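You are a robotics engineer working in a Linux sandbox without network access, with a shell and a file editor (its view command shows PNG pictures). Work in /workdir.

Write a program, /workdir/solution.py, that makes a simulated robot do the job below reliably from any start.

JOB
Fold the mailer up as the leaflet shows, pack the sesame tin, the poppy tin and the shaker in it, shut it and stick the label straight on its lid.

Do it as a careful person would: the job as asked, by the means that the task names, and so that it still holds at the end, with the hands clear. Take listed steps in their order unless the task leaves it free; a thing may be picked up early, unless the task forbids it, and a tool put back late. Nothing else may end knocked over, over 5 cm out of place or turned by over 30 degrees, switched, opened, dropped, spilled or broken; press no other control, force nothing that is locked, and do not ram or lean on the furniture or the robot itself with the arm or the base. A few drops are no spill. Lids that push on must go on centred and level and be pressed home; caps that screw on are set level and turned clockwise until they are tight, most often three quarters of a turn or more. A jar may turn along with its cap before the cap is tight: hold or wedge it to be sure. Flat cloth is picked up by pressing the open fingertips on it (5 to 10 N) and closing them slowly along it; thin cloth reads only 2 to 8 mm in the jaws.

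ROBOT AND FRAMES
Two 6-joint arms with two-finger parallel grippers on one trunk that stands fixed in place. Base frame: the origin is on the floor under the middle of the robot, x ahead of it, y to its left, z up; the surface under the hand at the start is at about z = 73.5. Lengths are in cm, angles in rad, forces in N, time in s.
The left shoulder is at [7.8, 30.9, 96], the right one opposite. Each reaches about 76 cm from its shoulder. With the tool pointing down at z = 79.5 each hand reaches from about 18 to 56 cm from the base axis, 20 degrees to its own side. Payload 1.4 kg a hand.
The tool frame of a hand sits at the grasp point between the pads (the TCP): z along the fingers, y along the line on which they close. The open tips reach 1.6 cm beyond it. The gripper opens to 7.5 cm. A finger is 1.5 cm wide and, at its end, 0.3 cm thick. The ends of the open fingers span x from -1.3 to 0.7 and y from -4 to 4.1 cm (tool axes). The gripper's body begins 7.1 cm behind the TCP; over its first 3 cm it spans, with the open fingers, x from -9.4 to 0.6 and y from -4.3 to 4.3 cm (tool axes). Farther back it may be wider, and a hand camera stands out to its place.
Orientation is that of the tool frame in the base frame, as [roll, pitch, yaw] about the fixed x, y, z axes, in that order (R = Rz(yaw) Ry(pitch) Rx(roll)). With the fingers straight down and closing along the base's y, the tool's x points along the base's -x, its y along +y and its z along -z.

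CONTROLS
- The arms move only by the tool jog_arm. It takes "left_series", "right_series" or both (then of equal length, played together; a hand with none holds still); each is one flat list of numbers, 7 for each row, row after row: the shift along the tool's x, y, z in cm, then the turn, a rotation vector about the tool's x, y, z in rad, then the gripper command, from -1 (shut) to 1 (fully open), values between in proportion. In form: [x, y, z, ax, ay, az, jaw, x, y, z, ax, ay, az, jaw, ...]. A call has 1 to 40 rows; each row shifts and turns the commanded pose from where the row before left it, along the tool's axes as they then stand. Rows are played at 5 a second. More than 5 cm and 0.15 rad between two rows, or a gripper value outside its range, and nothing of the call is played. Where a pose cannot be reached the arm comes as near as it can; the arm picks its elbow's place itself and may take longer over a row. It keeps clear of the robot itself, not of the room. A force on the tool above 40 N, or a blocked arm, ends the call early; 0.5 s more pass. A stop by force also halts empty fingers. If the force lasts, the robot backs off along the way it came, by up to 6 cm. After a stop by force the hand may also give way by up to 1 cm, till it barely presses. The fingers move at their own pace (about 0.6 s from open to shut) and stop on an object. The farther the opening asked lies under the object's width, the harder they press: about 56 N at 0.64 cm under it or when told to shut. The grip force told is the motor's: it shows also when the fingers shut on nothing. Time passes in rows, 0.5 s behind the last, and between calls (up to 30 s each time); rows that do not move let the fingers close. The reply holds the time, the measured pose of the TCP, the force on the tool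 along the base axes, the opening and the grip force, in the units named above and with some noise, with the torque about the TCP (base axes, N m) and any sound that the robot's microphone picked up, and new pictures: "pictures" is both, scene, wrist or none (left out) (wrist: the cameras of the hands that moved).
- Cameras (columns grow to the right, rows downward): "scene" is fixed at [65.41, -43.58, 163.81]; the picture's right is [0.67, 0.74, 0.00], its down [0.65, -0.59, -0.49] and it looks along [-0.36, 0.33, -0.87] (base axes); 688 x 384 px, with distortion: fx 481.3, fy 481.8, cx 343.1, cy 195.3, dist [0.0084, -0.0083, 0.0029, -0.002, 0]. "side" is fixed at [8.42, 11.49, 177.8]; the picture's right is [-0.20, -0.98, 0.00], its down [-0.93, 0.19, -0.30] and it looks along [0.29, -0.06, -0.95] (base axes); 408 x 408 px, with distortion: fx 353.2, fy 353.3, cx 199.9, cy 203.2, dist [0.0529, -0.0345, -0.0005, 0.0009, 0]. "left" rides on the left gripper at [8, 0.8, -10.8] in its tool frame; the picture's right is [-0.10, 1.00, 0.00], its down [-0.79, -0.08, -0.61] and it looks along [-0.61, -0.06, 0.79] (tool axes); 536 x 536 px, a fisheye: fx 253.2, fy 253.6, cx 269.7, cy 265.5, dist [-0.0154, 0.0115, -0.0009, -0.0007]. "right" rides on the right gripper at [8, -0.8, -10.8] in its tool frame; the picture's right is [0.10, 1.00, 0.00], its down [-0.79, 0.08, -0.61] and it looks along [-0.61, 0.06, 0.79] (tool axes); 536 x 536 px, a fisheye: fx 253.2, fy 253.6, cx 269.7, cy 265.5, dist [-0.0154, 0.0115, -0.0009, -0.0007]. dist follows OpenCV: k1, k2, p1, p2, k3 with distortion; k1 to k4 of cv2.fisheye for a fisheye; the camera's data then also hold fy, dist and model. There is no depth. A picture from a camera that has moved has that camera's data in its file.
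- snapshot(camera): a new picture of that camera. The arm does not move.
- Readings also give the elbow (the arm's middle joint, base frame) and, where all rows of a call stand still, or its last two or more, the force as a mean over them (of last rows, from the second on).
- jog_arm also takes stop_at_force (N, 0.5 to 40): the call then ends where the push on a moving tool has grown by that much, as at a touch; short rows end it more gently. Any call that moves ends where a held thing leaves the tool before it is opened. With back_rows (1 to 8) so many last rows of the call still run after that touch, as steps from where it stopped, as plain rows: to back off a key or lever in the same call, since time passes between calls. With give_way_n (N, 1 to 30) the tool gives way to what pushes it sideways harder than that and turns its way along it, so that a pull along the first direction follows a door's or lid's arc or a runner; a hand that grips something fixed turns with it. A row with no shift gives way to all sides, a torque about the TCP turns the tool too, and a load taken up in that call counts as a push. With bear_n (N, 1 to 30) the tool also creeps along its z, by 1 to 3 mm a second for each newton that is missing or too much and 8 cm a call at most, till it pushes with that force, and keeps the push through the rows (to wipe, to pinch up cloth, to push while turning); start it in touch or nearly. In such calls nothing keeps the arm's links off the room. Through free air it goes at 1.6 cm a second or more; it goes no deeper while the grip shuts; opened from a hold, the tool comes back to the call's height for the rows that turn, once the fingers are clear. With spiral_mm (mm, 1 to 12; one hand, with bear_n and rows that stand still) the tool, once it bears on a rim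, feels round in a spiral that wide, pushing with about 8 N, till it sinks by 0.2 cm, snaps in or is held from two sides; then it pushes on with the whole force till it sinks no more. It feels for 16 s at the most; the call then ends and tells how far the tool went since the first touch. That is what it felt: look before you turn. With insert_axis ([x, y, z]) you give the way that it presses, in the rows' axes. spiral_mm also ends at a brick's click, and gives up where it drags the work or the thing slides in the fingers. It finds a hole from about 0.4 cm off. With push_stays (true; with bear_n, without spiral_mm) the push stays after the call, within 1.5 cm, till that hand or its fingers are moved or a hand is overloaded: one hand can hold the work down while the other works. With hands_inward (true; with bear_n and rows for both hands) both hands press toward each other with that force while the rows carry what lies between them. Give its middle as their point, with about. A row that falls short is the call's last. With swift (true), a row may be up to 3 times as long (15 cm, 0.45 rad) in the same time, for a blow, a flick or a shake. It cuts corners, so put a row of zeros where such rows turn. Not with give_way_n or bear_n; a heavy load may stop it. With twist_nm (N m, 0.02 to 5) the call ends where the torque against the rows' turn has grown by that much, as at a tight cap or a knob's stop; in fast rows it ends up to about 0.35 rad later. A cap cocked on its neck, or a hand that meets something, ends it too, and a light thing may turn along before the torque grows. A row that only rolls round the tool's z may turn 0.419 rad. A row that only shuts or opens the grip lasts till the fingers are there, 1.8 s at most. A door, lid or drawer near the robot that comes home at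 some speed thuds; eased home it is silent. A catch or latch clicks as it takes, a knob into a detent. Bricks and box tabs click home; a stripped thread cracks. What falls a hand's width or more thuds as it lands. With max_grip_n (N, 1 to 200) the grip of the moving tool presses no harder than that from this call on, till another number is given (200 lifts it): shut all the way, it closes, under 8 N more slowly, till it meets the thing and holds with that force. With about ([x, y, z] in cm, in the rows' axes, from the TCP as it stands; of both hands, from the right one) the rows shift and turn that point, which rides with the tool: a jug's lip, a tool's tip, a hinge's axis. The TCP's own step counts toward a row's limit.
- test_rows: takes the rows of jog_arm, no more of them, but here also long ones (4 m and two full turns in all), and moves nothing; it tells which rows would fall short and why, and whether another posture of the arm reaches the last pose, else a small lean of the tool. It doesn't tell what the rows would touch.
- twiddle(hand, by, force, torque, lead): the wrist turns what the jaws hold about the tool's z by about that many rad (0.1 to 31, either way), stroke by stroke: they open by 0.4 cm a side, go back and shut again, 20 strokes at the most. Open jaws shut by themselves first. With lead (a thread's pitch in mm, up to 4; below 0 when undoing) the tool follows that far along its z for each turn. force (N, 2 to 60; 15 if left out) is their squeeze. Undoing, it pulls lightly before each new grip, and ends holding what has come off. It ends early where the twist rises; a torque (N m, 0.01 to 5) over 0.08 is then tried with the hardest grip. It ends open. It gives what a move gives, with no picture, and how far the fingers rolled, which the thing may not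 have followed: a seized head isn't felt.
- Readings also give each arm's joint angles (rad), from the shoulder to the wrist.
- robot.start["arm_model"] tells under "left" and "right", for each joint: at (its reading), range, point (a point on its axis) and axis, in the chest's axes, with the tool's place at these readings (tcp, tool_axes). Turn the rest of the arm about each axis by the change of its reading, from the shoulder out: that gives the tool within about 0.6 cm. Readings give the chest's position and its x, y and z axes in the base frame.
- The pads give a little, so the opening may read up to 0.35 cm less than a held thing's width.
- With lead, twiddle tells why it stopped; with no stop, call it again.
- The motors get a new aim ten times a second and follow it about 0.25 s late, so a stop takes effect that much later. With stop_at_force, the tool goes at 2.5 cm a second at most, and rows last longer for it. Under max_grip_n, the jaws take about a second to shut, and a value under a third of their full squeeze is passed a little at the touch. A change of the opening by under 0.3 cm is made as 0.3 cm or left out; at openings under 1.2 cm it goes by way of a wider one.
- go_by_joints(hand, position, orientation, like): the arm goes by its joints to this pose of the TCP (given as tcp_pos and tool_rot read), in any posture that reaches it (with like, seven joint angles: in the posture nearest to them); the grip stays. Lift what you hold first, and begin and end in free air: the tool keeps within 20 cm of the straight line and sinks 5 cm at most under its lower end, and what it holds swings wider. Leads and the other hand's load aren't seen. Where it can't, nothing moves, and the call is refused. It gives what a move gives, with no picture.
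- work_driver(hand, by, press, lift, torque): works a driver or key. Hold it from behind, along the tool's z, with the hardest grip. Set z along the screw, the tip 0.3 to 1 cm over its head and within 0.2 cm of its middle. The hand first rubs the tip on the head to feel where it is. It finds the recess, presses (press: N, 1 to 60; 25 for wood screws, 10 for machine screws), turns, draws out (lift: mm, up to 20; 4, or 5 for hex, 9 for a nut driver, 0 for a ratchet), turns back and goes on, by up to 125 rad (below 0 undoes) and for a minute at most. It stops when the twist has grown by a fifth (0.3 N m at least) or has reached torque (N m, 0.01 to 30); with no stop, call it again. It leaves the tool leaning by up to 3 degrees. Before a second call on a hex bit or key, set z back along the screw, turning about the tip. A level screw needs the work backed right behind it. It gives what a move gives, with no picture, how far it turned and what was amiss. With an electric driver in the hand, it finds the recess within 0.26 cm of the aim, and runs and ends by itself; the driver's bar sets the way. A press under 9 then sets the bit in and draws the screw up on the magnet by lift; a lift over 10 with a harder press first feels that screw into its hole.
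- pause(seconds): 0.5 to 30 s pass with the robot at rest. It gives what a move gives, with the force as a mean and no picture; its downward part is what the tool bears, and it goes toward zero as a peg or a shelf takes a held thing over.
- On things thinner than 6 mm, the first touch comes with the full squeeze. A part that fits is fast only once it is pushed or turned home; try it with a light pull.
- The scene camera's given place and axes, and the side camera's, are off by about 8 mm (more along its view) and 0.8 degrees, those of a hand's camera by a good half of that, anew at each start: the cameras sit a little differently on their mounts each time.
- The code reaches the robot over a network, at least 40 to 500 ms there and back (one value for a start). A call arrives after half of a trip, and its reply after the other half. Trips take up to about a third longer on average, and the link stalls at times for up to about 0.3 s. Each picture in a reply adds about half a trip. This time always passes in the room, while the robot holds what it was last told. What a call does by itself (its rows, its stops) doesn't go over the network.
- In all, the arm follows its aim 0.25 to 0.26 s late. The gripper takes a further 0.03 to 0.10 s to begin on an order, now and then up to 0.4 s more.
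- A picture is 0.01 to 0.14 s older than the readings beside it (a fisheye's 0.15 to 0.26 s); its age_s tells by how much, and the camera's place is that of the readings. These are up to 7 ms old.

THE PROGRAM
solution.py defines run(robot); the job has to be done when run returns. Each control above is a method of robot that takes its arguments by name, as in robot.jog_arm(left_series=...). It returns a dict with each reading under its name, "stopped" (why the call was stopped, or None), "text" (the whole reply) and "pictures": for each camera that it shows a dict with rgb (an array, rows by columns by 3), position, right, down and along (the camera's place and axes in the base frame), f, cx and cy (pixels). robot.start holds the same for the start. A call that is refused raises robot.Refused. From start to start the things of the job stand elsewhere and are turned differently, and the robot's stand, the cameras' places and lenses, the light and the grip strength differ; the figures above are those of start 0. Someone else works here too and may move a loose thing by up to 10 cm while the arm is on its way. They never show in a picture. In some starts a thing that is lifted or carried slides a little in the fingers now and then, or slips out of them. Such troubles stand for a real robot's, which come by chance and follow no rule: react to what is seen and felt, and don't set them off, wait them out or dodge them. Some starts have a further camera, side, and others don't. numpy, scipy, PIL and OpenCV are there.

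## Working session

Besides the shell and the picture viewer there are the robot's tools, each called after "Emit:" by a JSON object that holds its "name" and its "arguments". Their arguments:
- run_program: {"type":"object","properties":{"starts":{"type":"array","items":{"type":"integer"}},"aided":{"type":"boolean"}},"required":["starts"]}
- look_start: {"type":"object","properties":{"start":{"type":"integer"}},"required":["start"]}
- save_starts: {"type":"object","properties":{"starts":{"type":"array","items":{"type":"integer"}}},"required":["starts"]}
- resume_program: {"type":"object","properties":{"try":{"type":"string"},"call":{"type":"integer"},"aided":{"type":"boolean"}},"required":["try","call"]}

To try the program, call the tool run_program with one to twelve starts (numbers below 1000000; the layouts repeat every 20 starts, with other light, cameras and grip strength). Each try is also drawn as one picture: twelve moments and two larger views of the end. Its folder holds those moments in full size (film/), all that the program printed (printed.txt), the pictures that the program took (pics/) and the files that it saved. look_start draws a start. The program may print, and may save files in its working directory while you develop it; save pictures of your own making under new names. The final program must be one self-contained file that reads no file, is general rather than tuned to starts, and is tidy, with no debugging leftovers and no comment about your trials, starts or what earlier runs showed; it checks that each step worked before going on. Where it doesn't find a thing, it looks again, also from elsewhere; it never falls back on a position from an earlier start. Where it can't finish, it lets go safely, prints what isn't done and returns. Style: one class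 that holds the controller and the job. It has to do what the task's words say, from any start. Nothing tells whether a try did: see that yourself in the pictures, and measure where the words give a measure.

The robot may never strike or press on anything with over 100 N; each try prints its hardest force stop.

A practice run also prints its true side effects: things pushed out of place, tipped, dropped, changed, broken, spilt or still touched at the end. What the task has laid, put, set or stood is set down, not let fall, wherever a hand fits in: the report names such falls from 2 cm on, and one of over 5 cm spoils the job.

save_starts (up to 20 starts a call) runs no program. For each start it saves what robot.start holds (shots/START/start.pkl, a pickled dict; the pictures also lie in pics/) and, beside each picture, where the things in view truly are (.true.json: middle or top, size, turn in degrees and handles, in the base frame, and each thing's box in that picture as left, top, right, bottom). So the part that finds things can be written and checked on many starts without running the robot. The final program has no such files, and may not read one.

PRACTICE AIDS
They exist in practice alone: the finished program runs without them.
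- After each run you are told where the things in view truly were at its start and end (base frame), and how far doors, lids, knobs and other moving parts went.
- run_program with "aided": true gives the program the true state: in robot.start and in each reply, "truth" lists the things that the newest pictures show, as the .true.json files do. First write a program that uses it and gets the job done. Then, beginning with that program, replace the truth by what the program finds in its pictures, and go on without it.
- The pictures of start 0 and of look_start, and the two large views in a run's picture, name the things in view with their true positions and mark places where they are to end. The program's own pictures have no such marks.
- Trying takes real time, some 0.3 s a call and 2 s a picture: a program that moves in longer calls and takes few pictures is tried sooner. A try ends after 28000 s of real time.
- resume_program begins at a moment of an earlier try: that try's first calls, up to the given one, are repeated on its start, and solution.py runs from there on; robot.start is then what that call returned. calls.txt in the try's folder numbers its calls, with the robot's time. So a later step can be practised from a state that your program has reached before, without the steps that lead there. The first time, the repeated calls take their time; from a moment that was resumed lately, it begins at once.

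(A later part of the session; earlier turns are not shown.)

```bash
cd /workdir/dev; cat src/d_control.py
```

```text
def finger(width, side=1):
    """The tip of one finger in the tool's frame, with the jaws open by `width`."""
    return np.array([0, side * width / 2, TIP[2]])


def hinge(point, rotation):
    """The motion that turns about a point."""
    return pose(point - rotation @ point, rotation)


class MailerJob:
    """Controller and job. Steps are written for the left side; `self.side` mirrors them."""

    def __init__(self, robot):
        self.robot = robot
        self.reply = robot.start
        self.errors = dict.fromkeys(HANDS, ERROR_MEAN)
        self.command = {hand: self.reading(hand) for hand in HANDS}
        self.lag, self.trims = dict.fromkeys(HANDS, np.zeros(6)), 0
        self.goal, self.moves = {}, []
        self.rest_goals()
        self.side, self.frame = 1, on_table(0, 0)
        self.rehearsal = None
        self.attempt = 0
        self.shape, self.loose, self.felt = dict(FLAT), {}, set()
        self.clicks = 0
        self.scene_pose = None
        self.views = {}
        self.goods, self.packed, self.trail = {}, {}, []
        self.label, self.leaflet, self.table = None, None, None

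    # ------------------------------------------------------------ readings

    def reading(self, hand):
        rotation = Rotation.from_euler("xyz", self.reply[NAME[hand] + "_tool_rot"])
        return pose(self.reply[NAME[hand] + "_tcp_pos"], rotation.as_matrix())

    def true_pose(self, hand):
        """Where a tool truly is: its reading, with the arm's errors and its give under load."""
        joints = solve_arm(hand, self.reading(hand))[0]
        strain = solve_arm(hand, self.command[hand])[0] - joints
        give = FLEX * (strain - np.clip(strain, -STICTION, STICTION))
        return true_tool(hand, joints - give, self.errors[hand])

    def opening(self, hand):
        return self.reply[NAME[hand * self.side] + "_width"]

    def miss(self, hand):
        """How far a hand's contact point has stayed from its goal, along u, v and z."""
        goal = self.goal[hand * self.side]
        offset = apply(self.true_pose(hand * self.side), goal.contact) - apply(goal.tool, goal.contact)
        return offset @ self.frame[:3, :3] * [1, self.side, 1]

    def angle(self, panel):
        return self.shape[panel, self.side]

    def holds(self, condition):
        """In a rehearsal, all goes as hoped."""
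        return condition or self.rehearsal is not None

    def require(self, condition, trouble):
        if not self.holds(condition):
            raise RuntimeError(trouble)

    def feel(self, creases, condition, trouble):
        """Note that creases were felt to fold; if they weren't, the action has failed."""
        self.require(condition, trouble)
        if self.rehearsal is None:
            self.felt.update(creases)

    # ------------------------------------------------------------ moving

    def rest_goals(self):
        """Drop all queued moves and take the hands' present poses as their goals."""
        for hand in HANDS:
            width = self.reply[NAME[hand] + "_width"]
            if self.reply[NAME[hand] + "_grasp_force"] > 3:
                width = max(0, width - 1.5)
            self.goal[hand] = SimpleNamespace(tool=self.true_pose(hand), width=width,
                                              force=np.zeros(3), contact=TIP, speed=3)
        self.reached, self.moves = dict(self.goal), []

    def to(self, hand, point=None, rotation=None, width=None, force=(0, 0, 0), contact=None,
           speed=3, together=False):
        """Queue a move that brings the tool's `contact` point to `point`, pushing with `force`.

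        What is left out stays as it was, but for the force. The speed is in cm per row.
        """
        hand *= self.side
        last, mirror = self.goal[hand], np.diag([1., self.side, 1])
        axes = self.frame[:3, :3] @ mirror
        contact = last.contact if contact is None else mirror @ contact
        rotation = last.tool[:3, :3] if rotation is None else axes @ rotation @ mirror
        point = apply(last.tool, contact) if point is None else axes @ point + self.frame[:3, 3]
        self.goal[hand] = SimpleNamespace(
            tool=pose(point - rotation @ contact, rotation), force=axes @ force, contact=contact,
            width=last.width if width is None else width, speed=speed)
        if not together:
            self.moves.append({})
        self.moves[-1][hand] = self.goal[hand]

    def both(self, *arguments, **options):
        """Queue a move of the left hand and its mirror image for the right one."""
        for together in (False, True):
            self.to(LEFT, *arguments, together=together, **options)
            self.side = -self.side

    def wait(self, rows):
        self.moves += [{} for _ in range(rows)]

    def jaws(self, hand, width):
        self.wait(1)
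        self.to(hand, width=width)
        self.wait(3)

    def take_rows(self, stride=1):
        """Cut the queued moves into rows, each with a goal for every hand that takes part."""
        hands = {hand for move in self.moves for hand in move} or HANDS
        now, rows = {hand: self.reached[hand] for hand in hands}, []
        for move in self.moves:
            count = 1
            for hand, end in move.items():
                start = now[hand]
                path = apply(end.tool, end.contact) - apply(start.tool, end.contact)
                turn = rotvec(start.tool[:3, :3].T @ end.tool[:3, :3])
                count = max(count, np.linalg.norm(path) / end.speed, np.linalg.norm(turn) / .12,
                            np.linalg.norm(end.force - start.force) / min(7, 8 * end.speed),
                            abs(end.width - start.width) / 2.5)
            for share in np.linspace(0, 1, int(np.ceil(count / stride - 1e-6)) + 1)[1:]:
                rows.append({**now, **{hand: SimpleNamespace(
                    tool=blend(now[hand].tool, end.tool, share, end.contact), contact=end.contact,
                    width=now[hand].width * (1 - share) + end.width * share, speed=3,
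                    force=now[hand].force * (1 - share) + end.force * share)
                    for hand, end in move.items()}})
            now.update(move)
        self.moves = []
        return rows

    def joint_commands(self, hand, goals, shift=np.eye(4)):
        """True joint angles for goals, and what the soft, offset joints must be told for them."""
        tools = pose(-arm_shift(hand, self.errors[hand])) @ shift @ np.array([goal.tool for goal in goals])
        joints, room = solve_arm(hand, tools)
        points = apply(tools, [goal.contact for goal in goals])
        load = torques(hand, *links(hand, joints)[:2], points,
                       np.array([goal.force for goal in goals]) @ shift[:3, :3].T)
        offset = load / STIFFNESS * (1 + FLEX) - joint_error(hand, joints, self.errors[hand])
        return joints, joints + offset, room

    def encode(self, hand, goals):
        """The rows of jog_arm for a hand's goals."""
        joints, commands, _ = self.joint_commands(hand, [self.reached[hand]] + goals)
        series = []
        for goal, step, command in zip(goals, np.diff(joints, axis=0), commands[1:]):
            self.lag[hand] = np.clip(self.lag[hand] + 1.5 * step, -STICTION, STICTION)
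            command = np.clip(command + .7 * self.lag[hand], JOINT_RANGE[0] + .02, JOINT_RANGE[1] - .02)
            target = forward(hand, command)
            change = np.linalg.solve(self.command[hand], target)
            series.append([*change[:3, 3], *rotvec(change[:3, :3]), min(1, goal.width / 3.75 - 1)])
            self.command[hand], self.reached[hand] = target, goal
        return np.round(series, 5)

    def send(self, series, **options):
        swift = any(np.linalg.norm(rows[:, :3], axis=1).max() > 4.99
                    or np.linalg.norm(rows[:, 3:6], axis=1).max() > .149 for rows in series.values())
        self.reply = self.robot.jog_arm(
            **{NAME[hand] + "_series": rows.ravel().tolist() for hand, rows in series.items()},
            **options, **({"swift": True} if swift else {}))
        self.clicks += self.reply["text"].count("click")

    def play(self, pictures="none", **options):
        """Carry out the queued moves."""
        if self.rehearsal is not None:
            self.rehearsal.rows += self.take_rows(stride=4)
            self.note_card()
            self.reached = dict(self.goal)
            return
        rows = self.take_rows()
        while rows:
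            batch, before = rows[:40], dict(self.command)
            try:
                self.send({hand: self.encode(hand, [row[hand] for row in batch]) for hand in batch[0]},
                          pictures=pictures if len(rows) <= 40 else "none", **options)
            except self.robot.Refused as refusal:
                self.command = before
                self.rest_goals()
                raise RuntimeError(f"a move was refused: {refusal}") from None
            text, done = self.reply["text"], len(batch)
            if self.trail:
                self.trail += [row[LEFT] for row in batch if LEFT in row]
            if "left the tool" in text:
                # Card that yields in the jaws is reported like this; the move goes on.
                done = max(1, min(len(rows), int(re.search(r"in row (\d+)", text)[1])) - 1)
                self.command = {hand: self.reading(hand) for hand in HANDS}
                rows = [{**self.goal, **row} for row in rows]
            elif self.reply["stopped"] or "out of reach" in text:
                trouble = self.reply["stopped"] or "a pose was out of reach"
                self.regain_command()
                raise RuntimeError(trouble)
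            rows = rows[done:]

    def regain_command(self):
        """Learn the commanded poses anew: a stop sets them to the measured ones."""
        for hand in HANDS * 3:
            if not self.reply["stopped"]:
                jaw = min(1, self.reached[hand].width / 3.75 - 1)
                rows = np.array([[0, 0, step, 0, 0, 0, jaw] for step in (-.5, -.5, -.5, .5, .5, .5)])
                self.send({hand: rows}, stop_at_force=.5)
        self.command, self.trims = {hand: self.reading(hand) for hand in HANDS}, 1
        self.rest_goals()

    def trim_command(self):
        """With both hands in free air, refine the commanded poses, which the robot doesn't tell."""
        self.trims += 1
        if self.trims <= 12:
            for hand in HANDS:
                settled = forward(hand, solve_arm(hand, self.reading(hand))[0] + .7 * self.lag[hand])
                self.command[hand] = blend(self.command[hand], settled, 1 / (self.trims + 1))

    def let_go(self):
        """Take what is carried back the way it came, open the jaws and draw the hands away."""
        self.rest_goals()
        if self.trail:
            passed = cKDTree([goal.tool[:3, 3] for goal in self.trail]).query(self.goal[LEFT].tool[:3, 3])[1]
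            self.moves = [{LEFT: goal} for goal in self.trail[passed::-1]]
            self.goal[LEFT], self.trail = self.trail[0], []
            with suppress(RuntimeError):
                self.play()
        side, frame = self.side, self.frame
        self.side, self.frame = 1, np.eye(4)
        for hand in HANDS:
            self.to(hand, width=min(7.5, self.opening(hand) + 2), contact=TIP, together=hand == RIGHT)
        self.wait(3)
        for hand in HANDS:
            tool = self.goal[hand].tool
            x, y, z = apply(tool, -np.clip(TABLE + 19 - tool[2, 3], 2, 7) * Z)
            self.to(hand, [max(x, 27), y, z])
            self.to(hand, [max(x, 27), y + hand * np.clip(18 - hand * (y - self.shape["y"]), 0, 14), z])
        self.side, self.frame = side, frame
        with suppress(RuntimeError):
            self.play(max_grip_n=200)

    # ------------------------------------------------------------ looking

    def photograph(self):
        """Finish the queued moves and take pictures with both hands and the scene camera."""
        self.moves.append(dict(self.goal))
        self.wait(2)
        self.play(pictures="both")
        if self.rehearsal is not None:
            return
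        self.views = {}
        for name, picture in self.reply["pictures"].items():
            if name in NAME.values():
                hand = LEFT if name == "left" else RIGHT
                view = self.views[hand] = make_view(picture)
                view.mount = np.linalg.solve(self.reading(hand), view.pose)
                view.pose = self.true_pose(hand) @ camera_mount(view.mount, self.errors[hand])
            elif name == "scene":
                view = self.views[name] = make_view(picture)
                view.pose = view.pose if self.scene_pose is None else self.scene_pose

    def place(self):
        return np.array([self.shape[key] for key in PLACE])

    def set_place(self, place):
        self.shape = {**self.shape, **dict(zip(PLACE, place))}
        self.frame = on_table(*place)

    def stand_back(self, height=14):
        """Queue the move to where both hands see the whole mailer."""
        x, y, _ = self.place()
        self.frame = on_table(np.clip(x - 3, 33, 42), np.clip(y, -6, 16))
        self.both([0, 20, height], aim(0, np.interp(x, [30, 42], [-3, 20])), 7, contact=TIP)
        self.set_place(self.place())

    def keep_away(self, hand, v=24, **options):
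        """Queue the move that takes an idle hand out of the mailer's way."""
        self.to(hand, [-2, v * hand, 15], aim(-self.shape["yaw"] * self.side, 5), 7, contact=TIP, **options)

    def search_blank(self, views):
        """The flat blank's shape, with no idea of its place beforehand."""
        spread = dict(x=4, y=4, yaw=12)
        fits = []
        for y in (-12, 0, 12):
            for yaw in (-35, 0, 35):
                guess = search_shape(views, {**FLAT, "x": 32, "y": y, "yaw": yaw}, spread)
                fits.append((coverage(views, guess), guess))
        return max(fits, key=lambda fit: fit[0])[1]

    def fit_loosely(self, view, shape):
        """Fit the flat blank in all six degrees of freedom, for a camera that isn't calibrated."""
        guess = search_shape([view], shape, dict(x=1.5, y=1.5, yaw=5))
        fit = refine_shape([view], guess, dict(x=3, y=3, yaw=8, z=1, roll=2, tilt=2), shape)
        return fit.shape if fit.points > 60 and fit.share > .75 else None

    def survey(self):
        """Look at the table from many poses; calibrate the arms on the blank; find all things."""
        self.set_place((32, 0, 0))
        self.stand_back(17)
        self.photograph()
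        shape = self.search_blank([self.views[hand] for hand in HANDS])
        self.frame = on_table(np.clip(shape["x"], 32, 34.5), np.clip(shape["y"], -3, 3))
        shots, views = [], []
        for point, heading, pitch, lean in (
                ((0, 13, 12), 0, -22, 0), ((3, 13, 13), 0, 5, -35), ((9, 15, 14), 0, 32, 0),
                ((9, 14, 13), 80, -30, 0), ((14, 25, 14), 0, 12, 0), ((3, 24, 15), -20, 0, 15),
                ((6, 13, 13), -90, 0, 0), ((3, 13, 12), -90, 32, 0), ((1, 20, 15), 0, 0, 0)):
            self.both(point, aim(heading, pitch, lean), 7)
            self.photograph()
            self.trim_command()
            for hand in HANDS:
                view = self.views[hand]
                views.append(view)
                seen = self.fit_loosely(view, shape)
                joints = solve_arm(hand, self.reading(hand))[0]
                view.hand, view.joints = hand, joints
                if seen:
                    index = match_outline(view, seen, 3)[0]
                    index = index[np.linspace(0, len(index) - 1, 16).astype(int)]
                    shots.append(SimpleNamespace(
                        hand=hand, joints=joints, mount=view.mount,
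                        view=view, points=RIM[index] + CARD * Z,
                        pixels=project(view, rim_points(seen, view.pose[:3, 3])[index])))
        self.require(all(sum(shot.hand == hand for shot in shots) >= 5 for hand in HANDS),
                     "the blank wasn't seen well enough")
        errors, place, misfit = calibrate(shots, shape)
        self.require(np.percentile(misfit, 80) < 2.5, "the pictures of the blank disagree")
        self.errors = errors
        self.set_place(place)
        self.rest_goals()
        for view in views:
            error = errors[view.hand]
            view.pose = true_tool(view.hand, view.joints, error) @ camera_mount(view.mount, error)
        scene = self.views["scene"]
        seen = self.fit_loosely(scene, self.shape)
        if seen:
            self.scene_pose = panel_frames(self.shape)[0] @ np.linalg.solve(panel_frames(seen)[0], scene.pose)
        self.table = map_table(views)
        self.leaflet = find_leaflet(self.table)
        self.find_goods([view for view in views if view.hand == LEFT], GOODS)
        self.find_feeder([view for view in views if view.hand == RIGHT])
        self.require(len(self.goods) == len(GOODS) and self.label is not None, "not all things were found")

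    def find_goods(self, views, names):
        """Update the places of containers on the table; give the names of those that were seen."""
        seen = []
        for name in names:
            score, x, y = max(find_container(view, name, (16, 82, -30, 64)) for view in views)
            if score > .45:
                self.goods[name] = np.array([x, y])
                seen.append(name)
        return seen

    def find_feeder(self, views):
        """Update the place of the label on its feeder; tell whether it was seen."""
        found = [find_label(view, (16, 76, -58, 10), FEEDER[1, 2]) for view in views]
        found = [label for label in found if label]
        if found:
            self.label = np.array(min(found)[1:])
        return bool(found)

    def search(self, hand, point, finder, trouble):
        """Look for a thing with a hand at a point and, if need be, from places around it."""
        for offset in ((0, 0, 0), (-6, 6, 7), (-6, -6, 7)):
            self.to(hand, np.add(point, offset))
            self.photograph()
            if self.rehearsal is not None or finder([self.views[hand]]):
                return
        raise RuntimeError(trouble)

    def measure(self, spread, guesses=({},)):
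        """Fit the mailer's place and the creases named in `spread` to the newest pictures."""
        views = [view for name, view in self.views.items() if name in HANDS or self.scene_pose is not None]
        spread = {"x": 2.5, "y": 2.5, "yaw": 8, **spread}
        fits = []
        for guess in guesses:
            expected = {**self.shape, **guess}
            for start in (expected, search_shape(views, expected, spread)):
                fit = refine_shape(views, start, spread, expected)
                fits.append((coverage(views, fit.shape) - 30 * len(fits), fit))
        return max(fits, key=lambda fit: fit[0])[1]

    def confirm(self, follow=False, creases=()):
        """Check that the mailer lies as it did; with `follow`, take up its small shifts."""
        self.photograph()
        if self.rehearsal is None:
            fit = self.measure(dict.fromkeys(creases, 8))
            self.require(fit.points > 50 and fit.share > .45, "the mailer doesn't lie as it should")
            place = np.array([fit.shape[key] for key in PLACE])
            moved = np.linalg.norm((place - self.place()) * [1, 1, .15])
            if follow or moved > 1.5:
                self.shape = fit.shape
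                self.set_place(place)
            self.require(moved < (3 if follow else 1.5), "the mailer has moved")

    def look(self, changed=None, likely=True):
        """Stand back and measure the mailer. `changed` holds crease angles that are hoped for."""
        changed = changed or {}
        spread = {**self.loose, **dict.fromkeys(changed, 15), **dict.fromkeys(self.felt, .3)}
        self.loose = dict.fromkeys(spread, 4)
        halfway = {key: (self.shape[key] + angle) / 2 for key, angle in changed.items()}
        guesses = [changed, halfway, {}][::1 if likely else -1] if changed else [{}]
        for height in (14, 18, 16):
            self.stand_back(height)
            if not self.guarded("stand back", self.photograph):
                continue
            self.trim_command()
            fit = self.measure(spread, guesses)
            if fit.points > 80 and fit.share > .7:
                self.shape = fit.shape
                self.set_place(self.place())
                self.find_goods([self.views[LEFT]], list(self.goods))
                return
            x, y, yaw = self.place()
            guesses = [{**guess, "x": x + dx, "y": y + dy, "yaw": yaw + turn} for guess in guesses[:3]
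                       for dx, dy, turn in ((0, 0, 0), (0, 0, 30), (0, 0, -30), (7, 0, 0), (-7, 0, 0))]
        raise RuntimeError("the mailer wasn't recognised")

    # ------------------------------------------------------------ planning

    def rehearse(self, action, *arguments):
        """Go through an action in thought; give the hands' goals and the card's outlines."""
        saved = dict(self.goal), dict(self.reached), self.moves, dict(self.shape), self.frame, self.side
        script = self.rehearsal = SimpleNamespace(rows=[], card=[], frame=self.frame)
        self.moves = []
        self.stand_back()
        self.reached, self.moves, self.frame = dict(self.goal), [], script.frame
        action(*arguments)
        self.play()
        self.goal, self.reached, self.moves, self.shape, self.frame, self.side = saved
        self.rehearsal = None
        return script

    def note_card(self, motion=np.eye(4)):
        """In a rehearsal, record where the card is by now."""
        if self.rehearsal is not None:
            self.rehearsal.card.append(apply(motion, rim_points(self.shape)[::3]))

    def margins(self, script, shift=np.eye(4)):
        """What a rehearsed action, shifted, has to spare (cm) toward each limit; and its sweep."""
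        balls = [(apply(shift, np.concatenate(script.card)), 0.)]
        spare = []
        for hand in HANDS:
            goals = [row[hand] for row in script.rows if hand in row]
            if goals:
                joints, commands, room = self.joint_commands(hand, goals, shift)
                widths = np.array([goal.width for goal in goals])
                centres, radii = arm_balls(hand, joints, widths)
                balls.append((centres + arm_shift(hand, self.errors[hand]), radii))
                centres, radii = arm_balls(hand, commands, widths)
                room = np.minimum(room, solve_arm(hand, forward(hand, commands))[1])
                spare += [15 * room.min(), min((box_distance(centres, box) - radii).min() for box in TRUNK)]
        to_feeder = np.linalg.inv(on_table(*self.label))
        to_board = np.linalg.inv(self.leaflet @ pose(rotation=ry(LEAFLET_LEAN)))
        board = np.array([[0, -LEAFLET_HALF, -20], [30, LEAFLET_HALF, 30]])
        for centres, radii in balls:
            spare += [(box_distance(apply(to_feeder, centres), FEEDER) - radii).min() - .5,
                      (box_distance(apply(to_board, centres), board) - radii).min() + .5]
        return np.array(spare), balls

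    def crowding(self, script, shift=np.eye(4)):
        """Zero if a rehearsed action has 2 cm to spare everywhere, else the more the tighter it is."""
        return np.sum(np.maximum(2 - self.margins(script, shift)[0], 0) ** 2)

    def best_place(self, script, usual):
        """The place near the usual one where the mailer leaves most room for an action."""
        def cost(place):
            shift = on_table(*place) @ np.linalg.inv(script.frame)
            edge = apply(on_table(*place), [[[-DEPTH - 1, v, 0] for v in (-WIDTH, WIDTH)]])
            return (self.crowding(script, shift) + .004 * np.sum(((place - usual) * [1, .7, .4]) ** 2)
                    + 2 * (1 - is_bare(self.table, edge).max()))

        best = np.array(usual, float)
        lowest = cost(best)
        steps = [sign * np.array(step) for sign in (1, -1)
                 for step in ((1, 0, 0), (0, 1, 0), (0, 0, 3), (0, 1, 3), (0, 1, -3), (1, 1, 0), (1, -1, 0))]
        for stride in (4, 2, 1, .5):
            while True:
                value, index = min((cost(best + stride * step), index) for index, step in enumerate(steps))
                if value > lowest - .01:
                    break
                best, lowest = best + stride * steps[index], value
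        return lowest, self.place() if cost(self.place()) < lowest + 1 else best
```

```bash
cd /workdir/dev; sed -n 1,480p src/e_job.py
```

```text
    def make_room(self, usual, action, *arguments):
        """Bring the mailer to where an action has room, and clear the containers out of its way."""
        side = self.side
        for _ in range(3):
            script = self.rehearse(action, *arguments)
            place = self.best_place(script, usual)[1]
            balls = self.margins(script, on_table(*place) @ np.linalg.inv(script.frame))[1]
            there, self.side = np.allclose(place, self.place()), 1
            if not there:
                path = self.best_path(place)
                balls += self.margins(self.rehearse(self.carry, path))[1]
            swept = cKDTree(np.concatenate([centres[centres[..., 2] - radii < TABLE + 4.5][:, :2]
                                            for centres, radii in balls]))
            for name in sorted(self.goods, key=lambda name: -self.goods[name][1]):
                if swept.query(self.goods[name])[0] < 5:
                    self.set_aside(name, swept)
                    self.look()
            if not there:
                self.carry(path)
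                self.look()
            self.side = side
            if there:
                return

    def fold(self, what, action, usual, hoped, side=1, needs=None):
        """Repeat an action till the creases in `hoped` {crease: (usual angle, least)} are folded.

        `needs` is another such fold that has to be there before each attempt.
        """
        self.felt -= set(hoped)
        for attempt in range(ATTEMPTS + 1):
            if all(crease in self.felt if least is FELT else self.shape[crease] >= least
                   for crease, (_, least) in hoped.items()):
                return
            self.require(attempt < ATTEMPTS, f"could not {what}")
            if needs:
                self.fold(*needs)
            self.side, self.attempt = side, attempt
            passed = self.guarded(what, self.make_room, usual, action) and self.guarded(what, action)
            self.side = 1
            self.shape.update({crease: hoped[crease][0] for crease in self.felt.intersection(hoped)})
            self.look({crease: hoped[crease][0] for crease in hoped if crease not in self.felt}, passed)

    def repeat(self, what, action, *arguments, check=None):
        """Repeat an action till it goes through or, if there is a check, till that is met."""
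        for self.attempt in range(ATTEMPTS):
            passed = self.guarded(what, action, *arguments)
            if self.table is not None:
                self.look()
            if check(*arguments) if check else passed:
                return
        raise RuntimeError(f"could not {what}")

    def guarded(self, what, action, *arguments):
        """Do an action and tell whether it went through; if not, let go."""
        try:
            action(*arguments)
            self.play()
        except RuntimeError as trouble:
            print(f"While trying to {what}: {trouble}")
            self.let_go()
            return False
        return True

    # ------------------------------------------------------------ moving the mailer

    def best_path(self, place):
        """Places along which the mailer gets to another one with most room."""
        start = self.place()
        shares = np.linspace(0, 1, int(np.linalg.norm((place - start) * [1, 1, .45]) / 2.5) + 2)[1:]
        paths = [start + (place - start) * shares[:, None] ** np.array(delays)
                 for delays in ((1, 1, 1), (2, 1, 1), (1, 1, 2), (2, .7, 2), (1, .7, 3), (3, .7, 1))]
        return min(paths, key=lambda path: round(self.crowding(self.rehearse(self.carry, path)), 1))

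    def carry(self, path):
        """Take the mailer along the table, in the way that its state allows."""
        if self.shape["lid"] > 70:
            self.turn_box(path)
        elif self.shape["front"] > 70:
            self.hold_front(-2.5, 0)
            for stop in path:
                self.set_place(stop)
                self.to(RIGHT, [-DEPTH, -2.5, 3.2], aim(90, 25), speed=1)
                self.keep_away(LEFT, together=True)
                self.note_card()
            self.release_front(-2.5)
        else:
            self.slide_blank(path)

    def slide_blank(self, path):
        """Two fingertips press on the blank and push it along the table."""
        x, _, yaw = self.place()
        farthest = 9 if max(self.shape["back ear", hand] for hand in HANDS) < 10 else 2
        spots = {hand: np.array([np.clip((30 - x + 12.5 * hand * sin(yaw)) / cos(yaw), -1, farthest),
                                 12.5 * hand, CARD]) for hand in HANDS}

        def fingertips(offset, push=0, before=np.eye(4), speed=3):
            for hand, spot in spots.items():
                way = spot - apply(before, spot)
                self.to(hand, spot + offset, aim(-60 * hand - self.shape["yaw"], 12), 0, contact=TIP,
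                        force=push * (.9 * way / max(np.linalg.norm(way), .5) - Z), speed=speed,
                        together=hand == RIGHT)

        fingertips(11 * Z)
        fingertips(2.5 * Z)
        self.confirm()
        fingertips(0, speed=.6)
        fingertips(0, 5)
        for stop in path:
            before = np.linalg.inv(on_table(*stop)) @ self.frame
            self.set_place(stop)
            fingertips(0, 5, before, .8)
            self.note_card()
        fingertips(0, 1)
        fingertips(11 * Z)

    def turn_box(self, path):
        grip, spot = ry(-12) @ aim(-90, 30), np.array([0, 11.4, 3])
        self.both([0, 14, 10], grip, 6, contact=TIP)
        self.both(spot + 2 * Y)
        self.both(spot, force=-4 * Y, speed=.7)
        for stop in path:
            self.set_place(stop)
            self.both(spot, grip, force=-4 * Y, speed=1)
            self.note_card()
        self.both(spot + 2 * Y)
        self.both([-3, 15, 10])

    def hold_front(self, v, push, pitch=25, height=3):
        """The right hand pinches the standing front wall and presses the box on the table."""
        spot, grip = np.array([-DEPTH, v, height]), aim(90, pitch)
        self.to(RIGHT, [-7, -14, 11], grip, 4.5, contact=TIP)
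        self.to(RIGHT, spot - 6 * grip[:, 2])
        self.confirm()
        self.to(RIGHT, spot, speed=2)
        self.jaws(RIGHT, 0)
        self.to(RIGHT, force=-push * Z)
        self.play()
        self.require(self.opening(RIGHT) > .1, "the front wall was missed")

    def release_front(self, v):
        self.to(RIGHT)
        self.jaws(RIGHT, 3)
        self.to(RIGHT, [-DEPTH, v - 2, 9.5])
        self.to(RIGHT, [-6, -17, 13], aim(50, 15))

    # ------------------------------------------------------------ folding the tray
    # Card springs back to about half the angle it was bent to, so creases are folded too far.

    def fold_back_ear(self):
        """One hand pins the blank; the other lifts the ear by its edge and lays it right over."""
        crease, reach, pin = np.array([8, EAR, 0]), 5.32, np.array([8, -5, CARD])
        edge = crease + reach * Y
        self.to(RIGHT, pin + 10 * Z, aim(0, 10, 15), 0, contact=TIP)
        self.to(LEFT, edge + Y + 8 * Z, aim(0, 0, -8), 4, contact=finger(4), together=True)
        self.to(RIGHT, pin + 2 * Z)
        self.to(LEFT, edge + Y + 2 * Z, together=True)
        self.confirm()
        self.to(RIGHT, pin, speed=.6)
        self.to(RIGHT, force=-16 * Z)
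        if self.angle("back ear") < 14:
            push = 8 + min(self.attempt, 3)
            self.to(LEFT, edge + .8 * Y, speed=.5)
            self.to(LEFT, force=-3 * Z)
            self.to(LEFT, edge, force=-3 * Z - 2 * Y, speed=.4)
            self.to(LEFT, force=-5 * Z - push * Y)
            self.to(RIGHT, force=-16 * Z + .3 * push * Y, together=True)
            self.play()
            self.to(LEFT, force=-2 * Z - push * Y)
            self.to(LEFT, force=-push * Y)
            for share in np.linspace(0, 1, 19)[1:]:
                turn = rx(46 * (.6 * share + .4 * share ** 2))
                self.to(LEFT, crease + reach * turn @ Y, force=turn @ [0, push * (.3 * share - 1), .7 + share])
            self.to(LEFT, crease + (reach + .7) * turn @ Y)
            self.to(RIGHT, force=-16 * Z, together=True)
            self.to(LEFT, edge + 1.5 * Y + 3 * Z)
            self.play()

        def under_ear(angle):
            return crease + CARD * Z + rx(angle) @ [0, reach - 1.3, -.3]

        self.to(LEFT, edge + .8 * Y + .5 * Z, aim(0, 3, -28), 3, contact=finger(3), speed=.8)
        self.to(LEFT, edge - .6 * Y + .55 * Z, speed=1)
        for angle in range(20, 180, 20):
            self.to(LEFT, under_ear(angle), aim(0, 3, np.interp(angle, [20, 100], [-28, -12])),
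                    force=2 * rx(angle) @ Z)
        self.to(LEFT, under_ear(180), force=-2 * Z)
        self.to(LEFT, force=-6 * Z)
        self.wait(5)
        for angle in (150, 120, 90, 70):
            self.to(LEFT, under_ear(angle) + .3 * Z)
        self.to(LEFT, crease + 3 * Y + 9 * Z)
        self.to(RIGHT)
        self.to(RIGHT, pin + 10 * Z)

    def raise_walls(self):
        """Twist the back wall up by its ear, tip the base up by it, and bend the front wall over."""
        home, back = self.place(), np.array([DEPTH, 0, CARD / 2])
        start, spot = self.shape["back"], np.array([8.45, EAR, 2.44])

        def twist(angle, up=0, **options):
            # The hand needs more room toward the trunk as it tilts, and the lid leaves it more.
            if angle > start:
                self.set_place(home + max(0, 34 - home[0]) * np.clip(angle / 35 - .4, 0, 1) * X)
            else:
                self.set_place(home)
            self.to(LEFT, apply(hinge(back, ry(-angle)), spot) + up * Z, aim(0, angle + 2 * up - 21),
                    contact=TIP, **options)

        self.to(LEFT, apply(hinge(back, ry(-start)), spot) + [-1, 0, 9], aim(0, start - 5), 4, contact=TIP)
        self.keep_away(RIGHT, together=True)
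        twist(start, 5)
        self.confirm()
        twist(start)
        self.jaws(LEFT, 0)
        self.play()
        self.require(self.opening(LEFT) > .1, "the back ear was missed")
        for angle in np.linspace(start, 80, 6)[1:]:
            twist(angle, force=-angle / 12 * Z)
        self.wait(25)
        for angle in (60, 45, 30, 15, 0):
            twist(angle)
        twist(0, force=-2 * Z)
        tilt = 39
        self.photograph()
        if self.rehearsal is None:
            self.shape = self.measure({"tilt": 10}, [{"tilt": tilt, "back": 0}]).shape
            self.set_place(self.place())
            tilt = self.shape["tilt"]
            self.require(25 < tilt < 60, "the base didn't tip up")

        def edge(tip):
            return apply(hinge(back, ry(tip)), [-11.4, 2.5, CARD / 2])

        def bend(tip, angle, **options):
            crease = apply(hinge(back, ry(tip)), [-DEPTH, 2.5, CARD / 2])
            self.to(RIGHT, crease + 3.6 * ry(angle) @ -X, ry(angle - 90) @ aim(90, 35), contact=TIP, **options)

        self.to(RIGHT, [-4, -14, 18], aim(60, 25), 6, contact=finger(6))
        self.to(RIGHT, edge(tilt) + [-1.2, 0, 2.5], aim(90, 35))
        self.to(RIGHT, edge(tilt) + [-1.2, 0, -2.2], speed=2)
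        for tip in np.linspace(tilt, 72, 4):
            self.to(RIGHT, edge(tip) - 2.2 * Z, speed=1.2)
        self.wait(2)
        self.to(RIGHT, edge(72) + [.3, 0, -2.3], width=0, contact=TIP)
        self.wait(3)
        self.play()
        self.require(self.opening(RIGHT) > .1, "the front wall was missed")
        self.jaws(LEFT, 3)
        self.to(LEFT, [10, 11, 9], aim(0, -8))
        self.to(LEFT, [9, 24, 14], aim(0, 10))
        bend(85, 95, force=[2, 0, -7])
        bend(97, 105, force=[4, 0, -10])
        self.wait(24)
        for tip, angle in ((70, 88), (45, 85), (22, 85)):
            bend(tip, angle)
        bend(0, 88, force=-3 * Z)
        bend(0, 110, force=-8 * Z)
        self.wait(5)
        bend(0, 80)
        self.jaws(RIGHT, 4.5)
        self.to(RIGHT, [-6.5, 0, 9.5])
        self.to(RIGHT, [-4, -15, 13], aim(50, 15))

    def crease_front(self):
        """One hand rolls the front wall down onto the base and the other presses it nearly flat."""
        crease, grip = np.array([-DEPTH, 0, CARD / 2]), aim(90, 35)

        def bend(angle, radius=3.6, **options):
            self.to(RIGHT, crease + 2.5 * Y - radius * ry(angle) @ X, ry(angle - 90) @ grip,
                    contact=TIP, **options)

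        def press(angle, push=0, slant=0, gap=0):
            self.to(LEFT, crease + ry(angle) @ [-4.3, 9, -.35 - gap], aim(-25, 14, -13), 0,
                    force=-push * ry(-slant) @ Z, contact=TIP, speed=2)

        over = crease + [-4.6 * cos(self.shape["front"]), 2.5, 9]
        self.to(RIGHT, over - 4 * Y, grip, 5, contact=TIP)
        self.confirm()
        self.to(RIGHT, over - 6.2 * Z, speed=2)
        self.wait(1)
        bend(85, width=0)
        self.wait(3)
        self.shape["front"] = 83
        self.confirm(follow=True)
        self.require(self.opening(RIGHT) > .1, "the front wall was missed")
        for angle in (90, 110, 125, 139):
            bend(angle, force=-angle / 14 * Z)
        press(135, gap=5)
        press(135, gap=1)
        press(135)
        press(137, 14, 18)
        bend(139, force=-2 * Z, together=True)
        self.play()
        press(145, 18, 10)
        bend(139, width=2.5, together=True)
        self.wait(1)
        bend(132, 7.5)
        self.to(RIGHT, [-3, -8, 12], aim(90, 25))
        self.play()
        press(160, 22, 3)
        self.wait(15)
        self.play()
        ahead, _, above = self.miss(LEFT)
        press(135, 8, 10)
        press(115, 4, 20)
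        press(95, gap=.5)
        press(85, gap=2)
        self.to(LEFT, [-8, 15, 10], aim(-45, 15))
        self.play()
        self.feel(["front"], abs(ahead) < 3 and -1.3 < above < .9, "the front wall wasn't pressed down")

    def sweep_front_ear(self):
        """The outer finger swings the ear in, and the jaws squeeze it against the front wall."""
        def go(point, width, **options):
            self.to(LEFT, point, aim(-90, 38), width, contact=finger(width), **options)

        def behind_ear(angle):
            return np.array([-DEPTH, EAR, 3]) + rz(-angle) @ [-.6, 3.6, 0]

        go(behind_ear(-50) + 7 * Z, 0)
        go(behind_ear(-50), 0)
        for angle in (-25, 0, 25, 50, 75, 100, 120):
            go(behind_ear(angle), max(0, behind_ear(angle)[0] + 6.6), force=rz(-angle) @ X, speed=1.2)
        go([-3.2, 7.4, 3], 2.8, speed=1)
        go([-5.4, 7, 3], 0)
        self.wait(4)
        self.play()
        self.feel([("front ear", self.side)], .38 < self.opening(LEFT) < 1, "a front ear didn't fold")

    def fold_front_ears(self):
        self.hold_front(-5, 3)
        self.confirm(follow=True)
        self.sweep_front_ear()
        self.to(LEFT, force=-3 * Z)
        self.jaws(RIGHT, 3)
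        self.to(RIGHT, [-DEPTH, -8, 9])
        self.side = -self.side
        self.sweep_front_ear()
        self.wait(10)
        for self.side in HANDS:
            self.to(LEFT, [-3.3, 9, 3], width=5.5, contact=TIP)
            self.wait(2)
            self.to(LEFT, [-3.5, 12.5, 3.5])
            self.to(LEFT, [-4, 16, 11])

    def lift_side_flap(self):
        """Rock the box onto the flap, which then stays off the table enough for a fingertip."""
        crease, spot = np.array([0, WIDTH, 0]), np.array([-DEPTH, 5, 2.6])
        self.keep_away(RIGHT, 31)
        self.side = -self.side
        self.hold_front(-spot[1], 0, 5, spot[2])
        self.side = -self.side
        top = 47 + 3 * self.attempt
        for share in (1, 2, 3, 2, 1, 0):
            rock = hinge(crease, rx(-top * share / 3))
            self.to(LEFT, apply(rock, spot), rock[:3, :3] @ aim(-90, 5), force=-2 * Z)
            self.wait(12 * (share == 3))
            self.note_card(self.frame @ rock @ np.linalg.inv(self.frame))
        self.jaws(LEFT, 3)
        self.to(LEFT, spot + 7 * Z)

    def roll_side_wall(self):
        """Raise the side flap, roll it over the ears and push its tabs into their slots."""
        if self.shape["top", -self.side] > 60:
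            self.to(RIGHT, [-1, -10.5, 10], aim(0, 30), 4, contact=TIP)
            self.confirm()
            self.to(RIGHT, [0, -10.5, 3], speed=2)
            self.jaws(RIGHT, 0)
            self.to(RIGHT, force=-8 * Z)
            self.confirm(follow=True)
        else:
            self.stand_back_wall_up()
        self.require(self.opening(RIGHT) > .1, "the box wasn't held")

        def inner_finger(point, width, lean, pitch=30, **options):
            self.to(LEFT, point, aim(0, pitch, -lean), width, contact=finger(width, -1), **options)

        def outer_finger(v, height, width, lean, **options):
            self.to(LEFT, [0, v, height], aim(0, 30, -lean), width, contact=finger(width), **options)

        foot, top = np.array([0, WIDTH, CARD / 2]), np.array([0, WIDTH, 5.93])
        curl, clicks = min(90, self.angle("top") + self.angle("inner")), self.clicks
        if curl < 25:
            inner_finger(foot + 19 * rx(42) @ Y, 0, 22, 10)
            inner_finger(foot + 13.3 * rx(7) @ Y, 0, 22, 10)
            inner_finger(foot + 11.2 * rx(8) @ Y, 0, 28, 10, speed=1)
            for angle in (20, 35, 50, 65, 80, 88):
                inner_finger(foot + np.interp(angle, [10, 65], [11, 9.2]) * rx(angle) @ Y,
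                             np.interp(angle, [40, 80], [0, 6.5]), np.interp(angle, [10, 50], [28, 45]),
                             np.interp(angle, [10, 50], [10, 30]), force=-angle / 50 * Y, speed=1.2)
        else:
            inner_finger(foot + 17 * rx(45) @ Y, 7, 35, 20)
            for angle in np.linspace(max(35, self.angle("outer") - 20), 88, 4):
                if curl < 70:
                    inner_finger(foot + rx(angle) @ (WALL * Y + rx(curl) @ [0, 3.4, -.4]), 6.5, 45, speed=1.2)
                else:
                    outer_finger(*(foot + rx(angle) @ [0, 5, -.3])[1:], 7.2, 45, speed=1.2)
        self.wait(3)
        for angle in np.arange(90, curl, -15)[::-1]:
            turn = rx(86 + angle)
            inner_finger(top + 3.4 * turn @ Y, 6.5, 45, force=(1.5 + angle / 90) * turn @ Z, speed=.8)
        outer_finger(11.2, 3.3, 4.8, 40)
        outer_finger(11.1, 3.1, 3.8, 28, force=-Z)
        outer_finger(11.1, 2.6, 3.4, 14, force=-Z)
        for trial in range(4):
            outer_finger(11.1, 1.8, 3.2, 0, force=-2.5 * Z)
            self.wait(3)
            outer_finger(11, 1.8, 1.6, 0)
            self.to(LEFT, [0, 10.5, 1.8], width=0, contact=TIP)
            self.wait(2)
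            self.play(max_grip_n=200)
            self.require(self.opening(LEFT) > .45, "the side wall didn't roll over")
            if self.holds(self.opening(LEFT) < 1.2):
                # Lightly shut, the fingers slide down the wall and draw its inner half along.
                self.wait(2)
                self.to(LEFT, [0, 10.5, 1], force=-(18 + 3 * trial) * Z, speed=.2)
                self.wait(2)
                with suppress(RuntimeError):
                    self.play(max_grip_n=6 + 2 * trial)
                if self.holds(self.clicks > clicks):
                    break
        locked = ["front", "back"] + [(panel, self.side) for panel in ("outer", "top", "inner")]
        self.feel(locked, self.clicks > clicks, "the tabs didn't click")
        self.to(LEFT)
        self.jaws(LEFT, 3)
        self.to(LEFT, [-1, 10.5, 10])
        self.play(max_grip_n=200)
        self.to(RIGHT)
        self.jaws(RIGHT, 3)
        self.to(RIGHT, [-1, -10.5, 10], aim(0, 35))

    def stand_back_wall_up(self):
        """The right hand pinches its back ear and holds the back wall upright by it."""
        back, start = np.array([DEPTH, 0, CARD / 2]), self.shape["back"]
        spot = np.array([7.85, -EAR, 2.54])

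        def twist(angle, extra=0):
            self.to(RIGHT, apply(hinge(back, ry(-angle)), spot), aim(0, angle + extra - 40),
                    force=(start - angle) / 6 * Z)

        self.to(RIGHT, apply(hinge(back, ry(-start)), spot) + [-1, 0, 7], aim(0, start - 28), 4, contact=TIP)
        self.confirm()
        twist(start)
        self.jaws(RIGHT, 0)
        for angle in np.linspace(start, 89, 5)[1:]:
            twist(angle)
        self.shape["back"], extra = 88, 0
        for _ in range(3):
            self.confirm(follow=True, creases=["back"])
            if self.shape["back"] > 85.5:
                break
            extra = min(extra + 89 - self.shape["back"], 10)
            twist(89, extra)
        self.require(self.shape["back"] > 82, "the back wall didn't come upright")

    # ------------------------------------------------------------ the containers

    def reach_for(self, spot, grip):
        self.frame = on_table(*spot)
        self.to(LEFT, 11 * Z, grip, 7.5, contact=-.4 * X)
        self.to(LEFT, GRIP_HEIGHT * Z)

    def best_grip(self, name, spot, pitches):
        """The left hand's orientation that has most room at a container's spot, with its cost."""
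        card = cKDTree(rim_points(self.shape))
        options = []
        for pitch in pitches:
            for turn in (0, 20, -20, 40, -40):
                grip = aim(bearing(spot - shoulder(LEFT)[:2]) + turn, pitch)
                script = self.rehearse(self.reach_for, spot, grip)
                centres, radii = self.margins(script)[1][1]
                gaps = [(card.query(centres)[0] - radii).min()]
                gaps += [(np.linalg.norm(centres - [*place, TABLE + 2], axis=-1) - radii).min() - 2.8
                         for other, place in self.goods.items() if other != name]
                cost = self.crowding(script) + np.sum(np.maximum(1.5 - np.array(gaps), 0) ** 2)
                options.append((cost + .005 * (abs(turn) + pitch), grip))
        return min(options, key=lambda option: option[0])

    def pick_up(self, name, grip, height):
```

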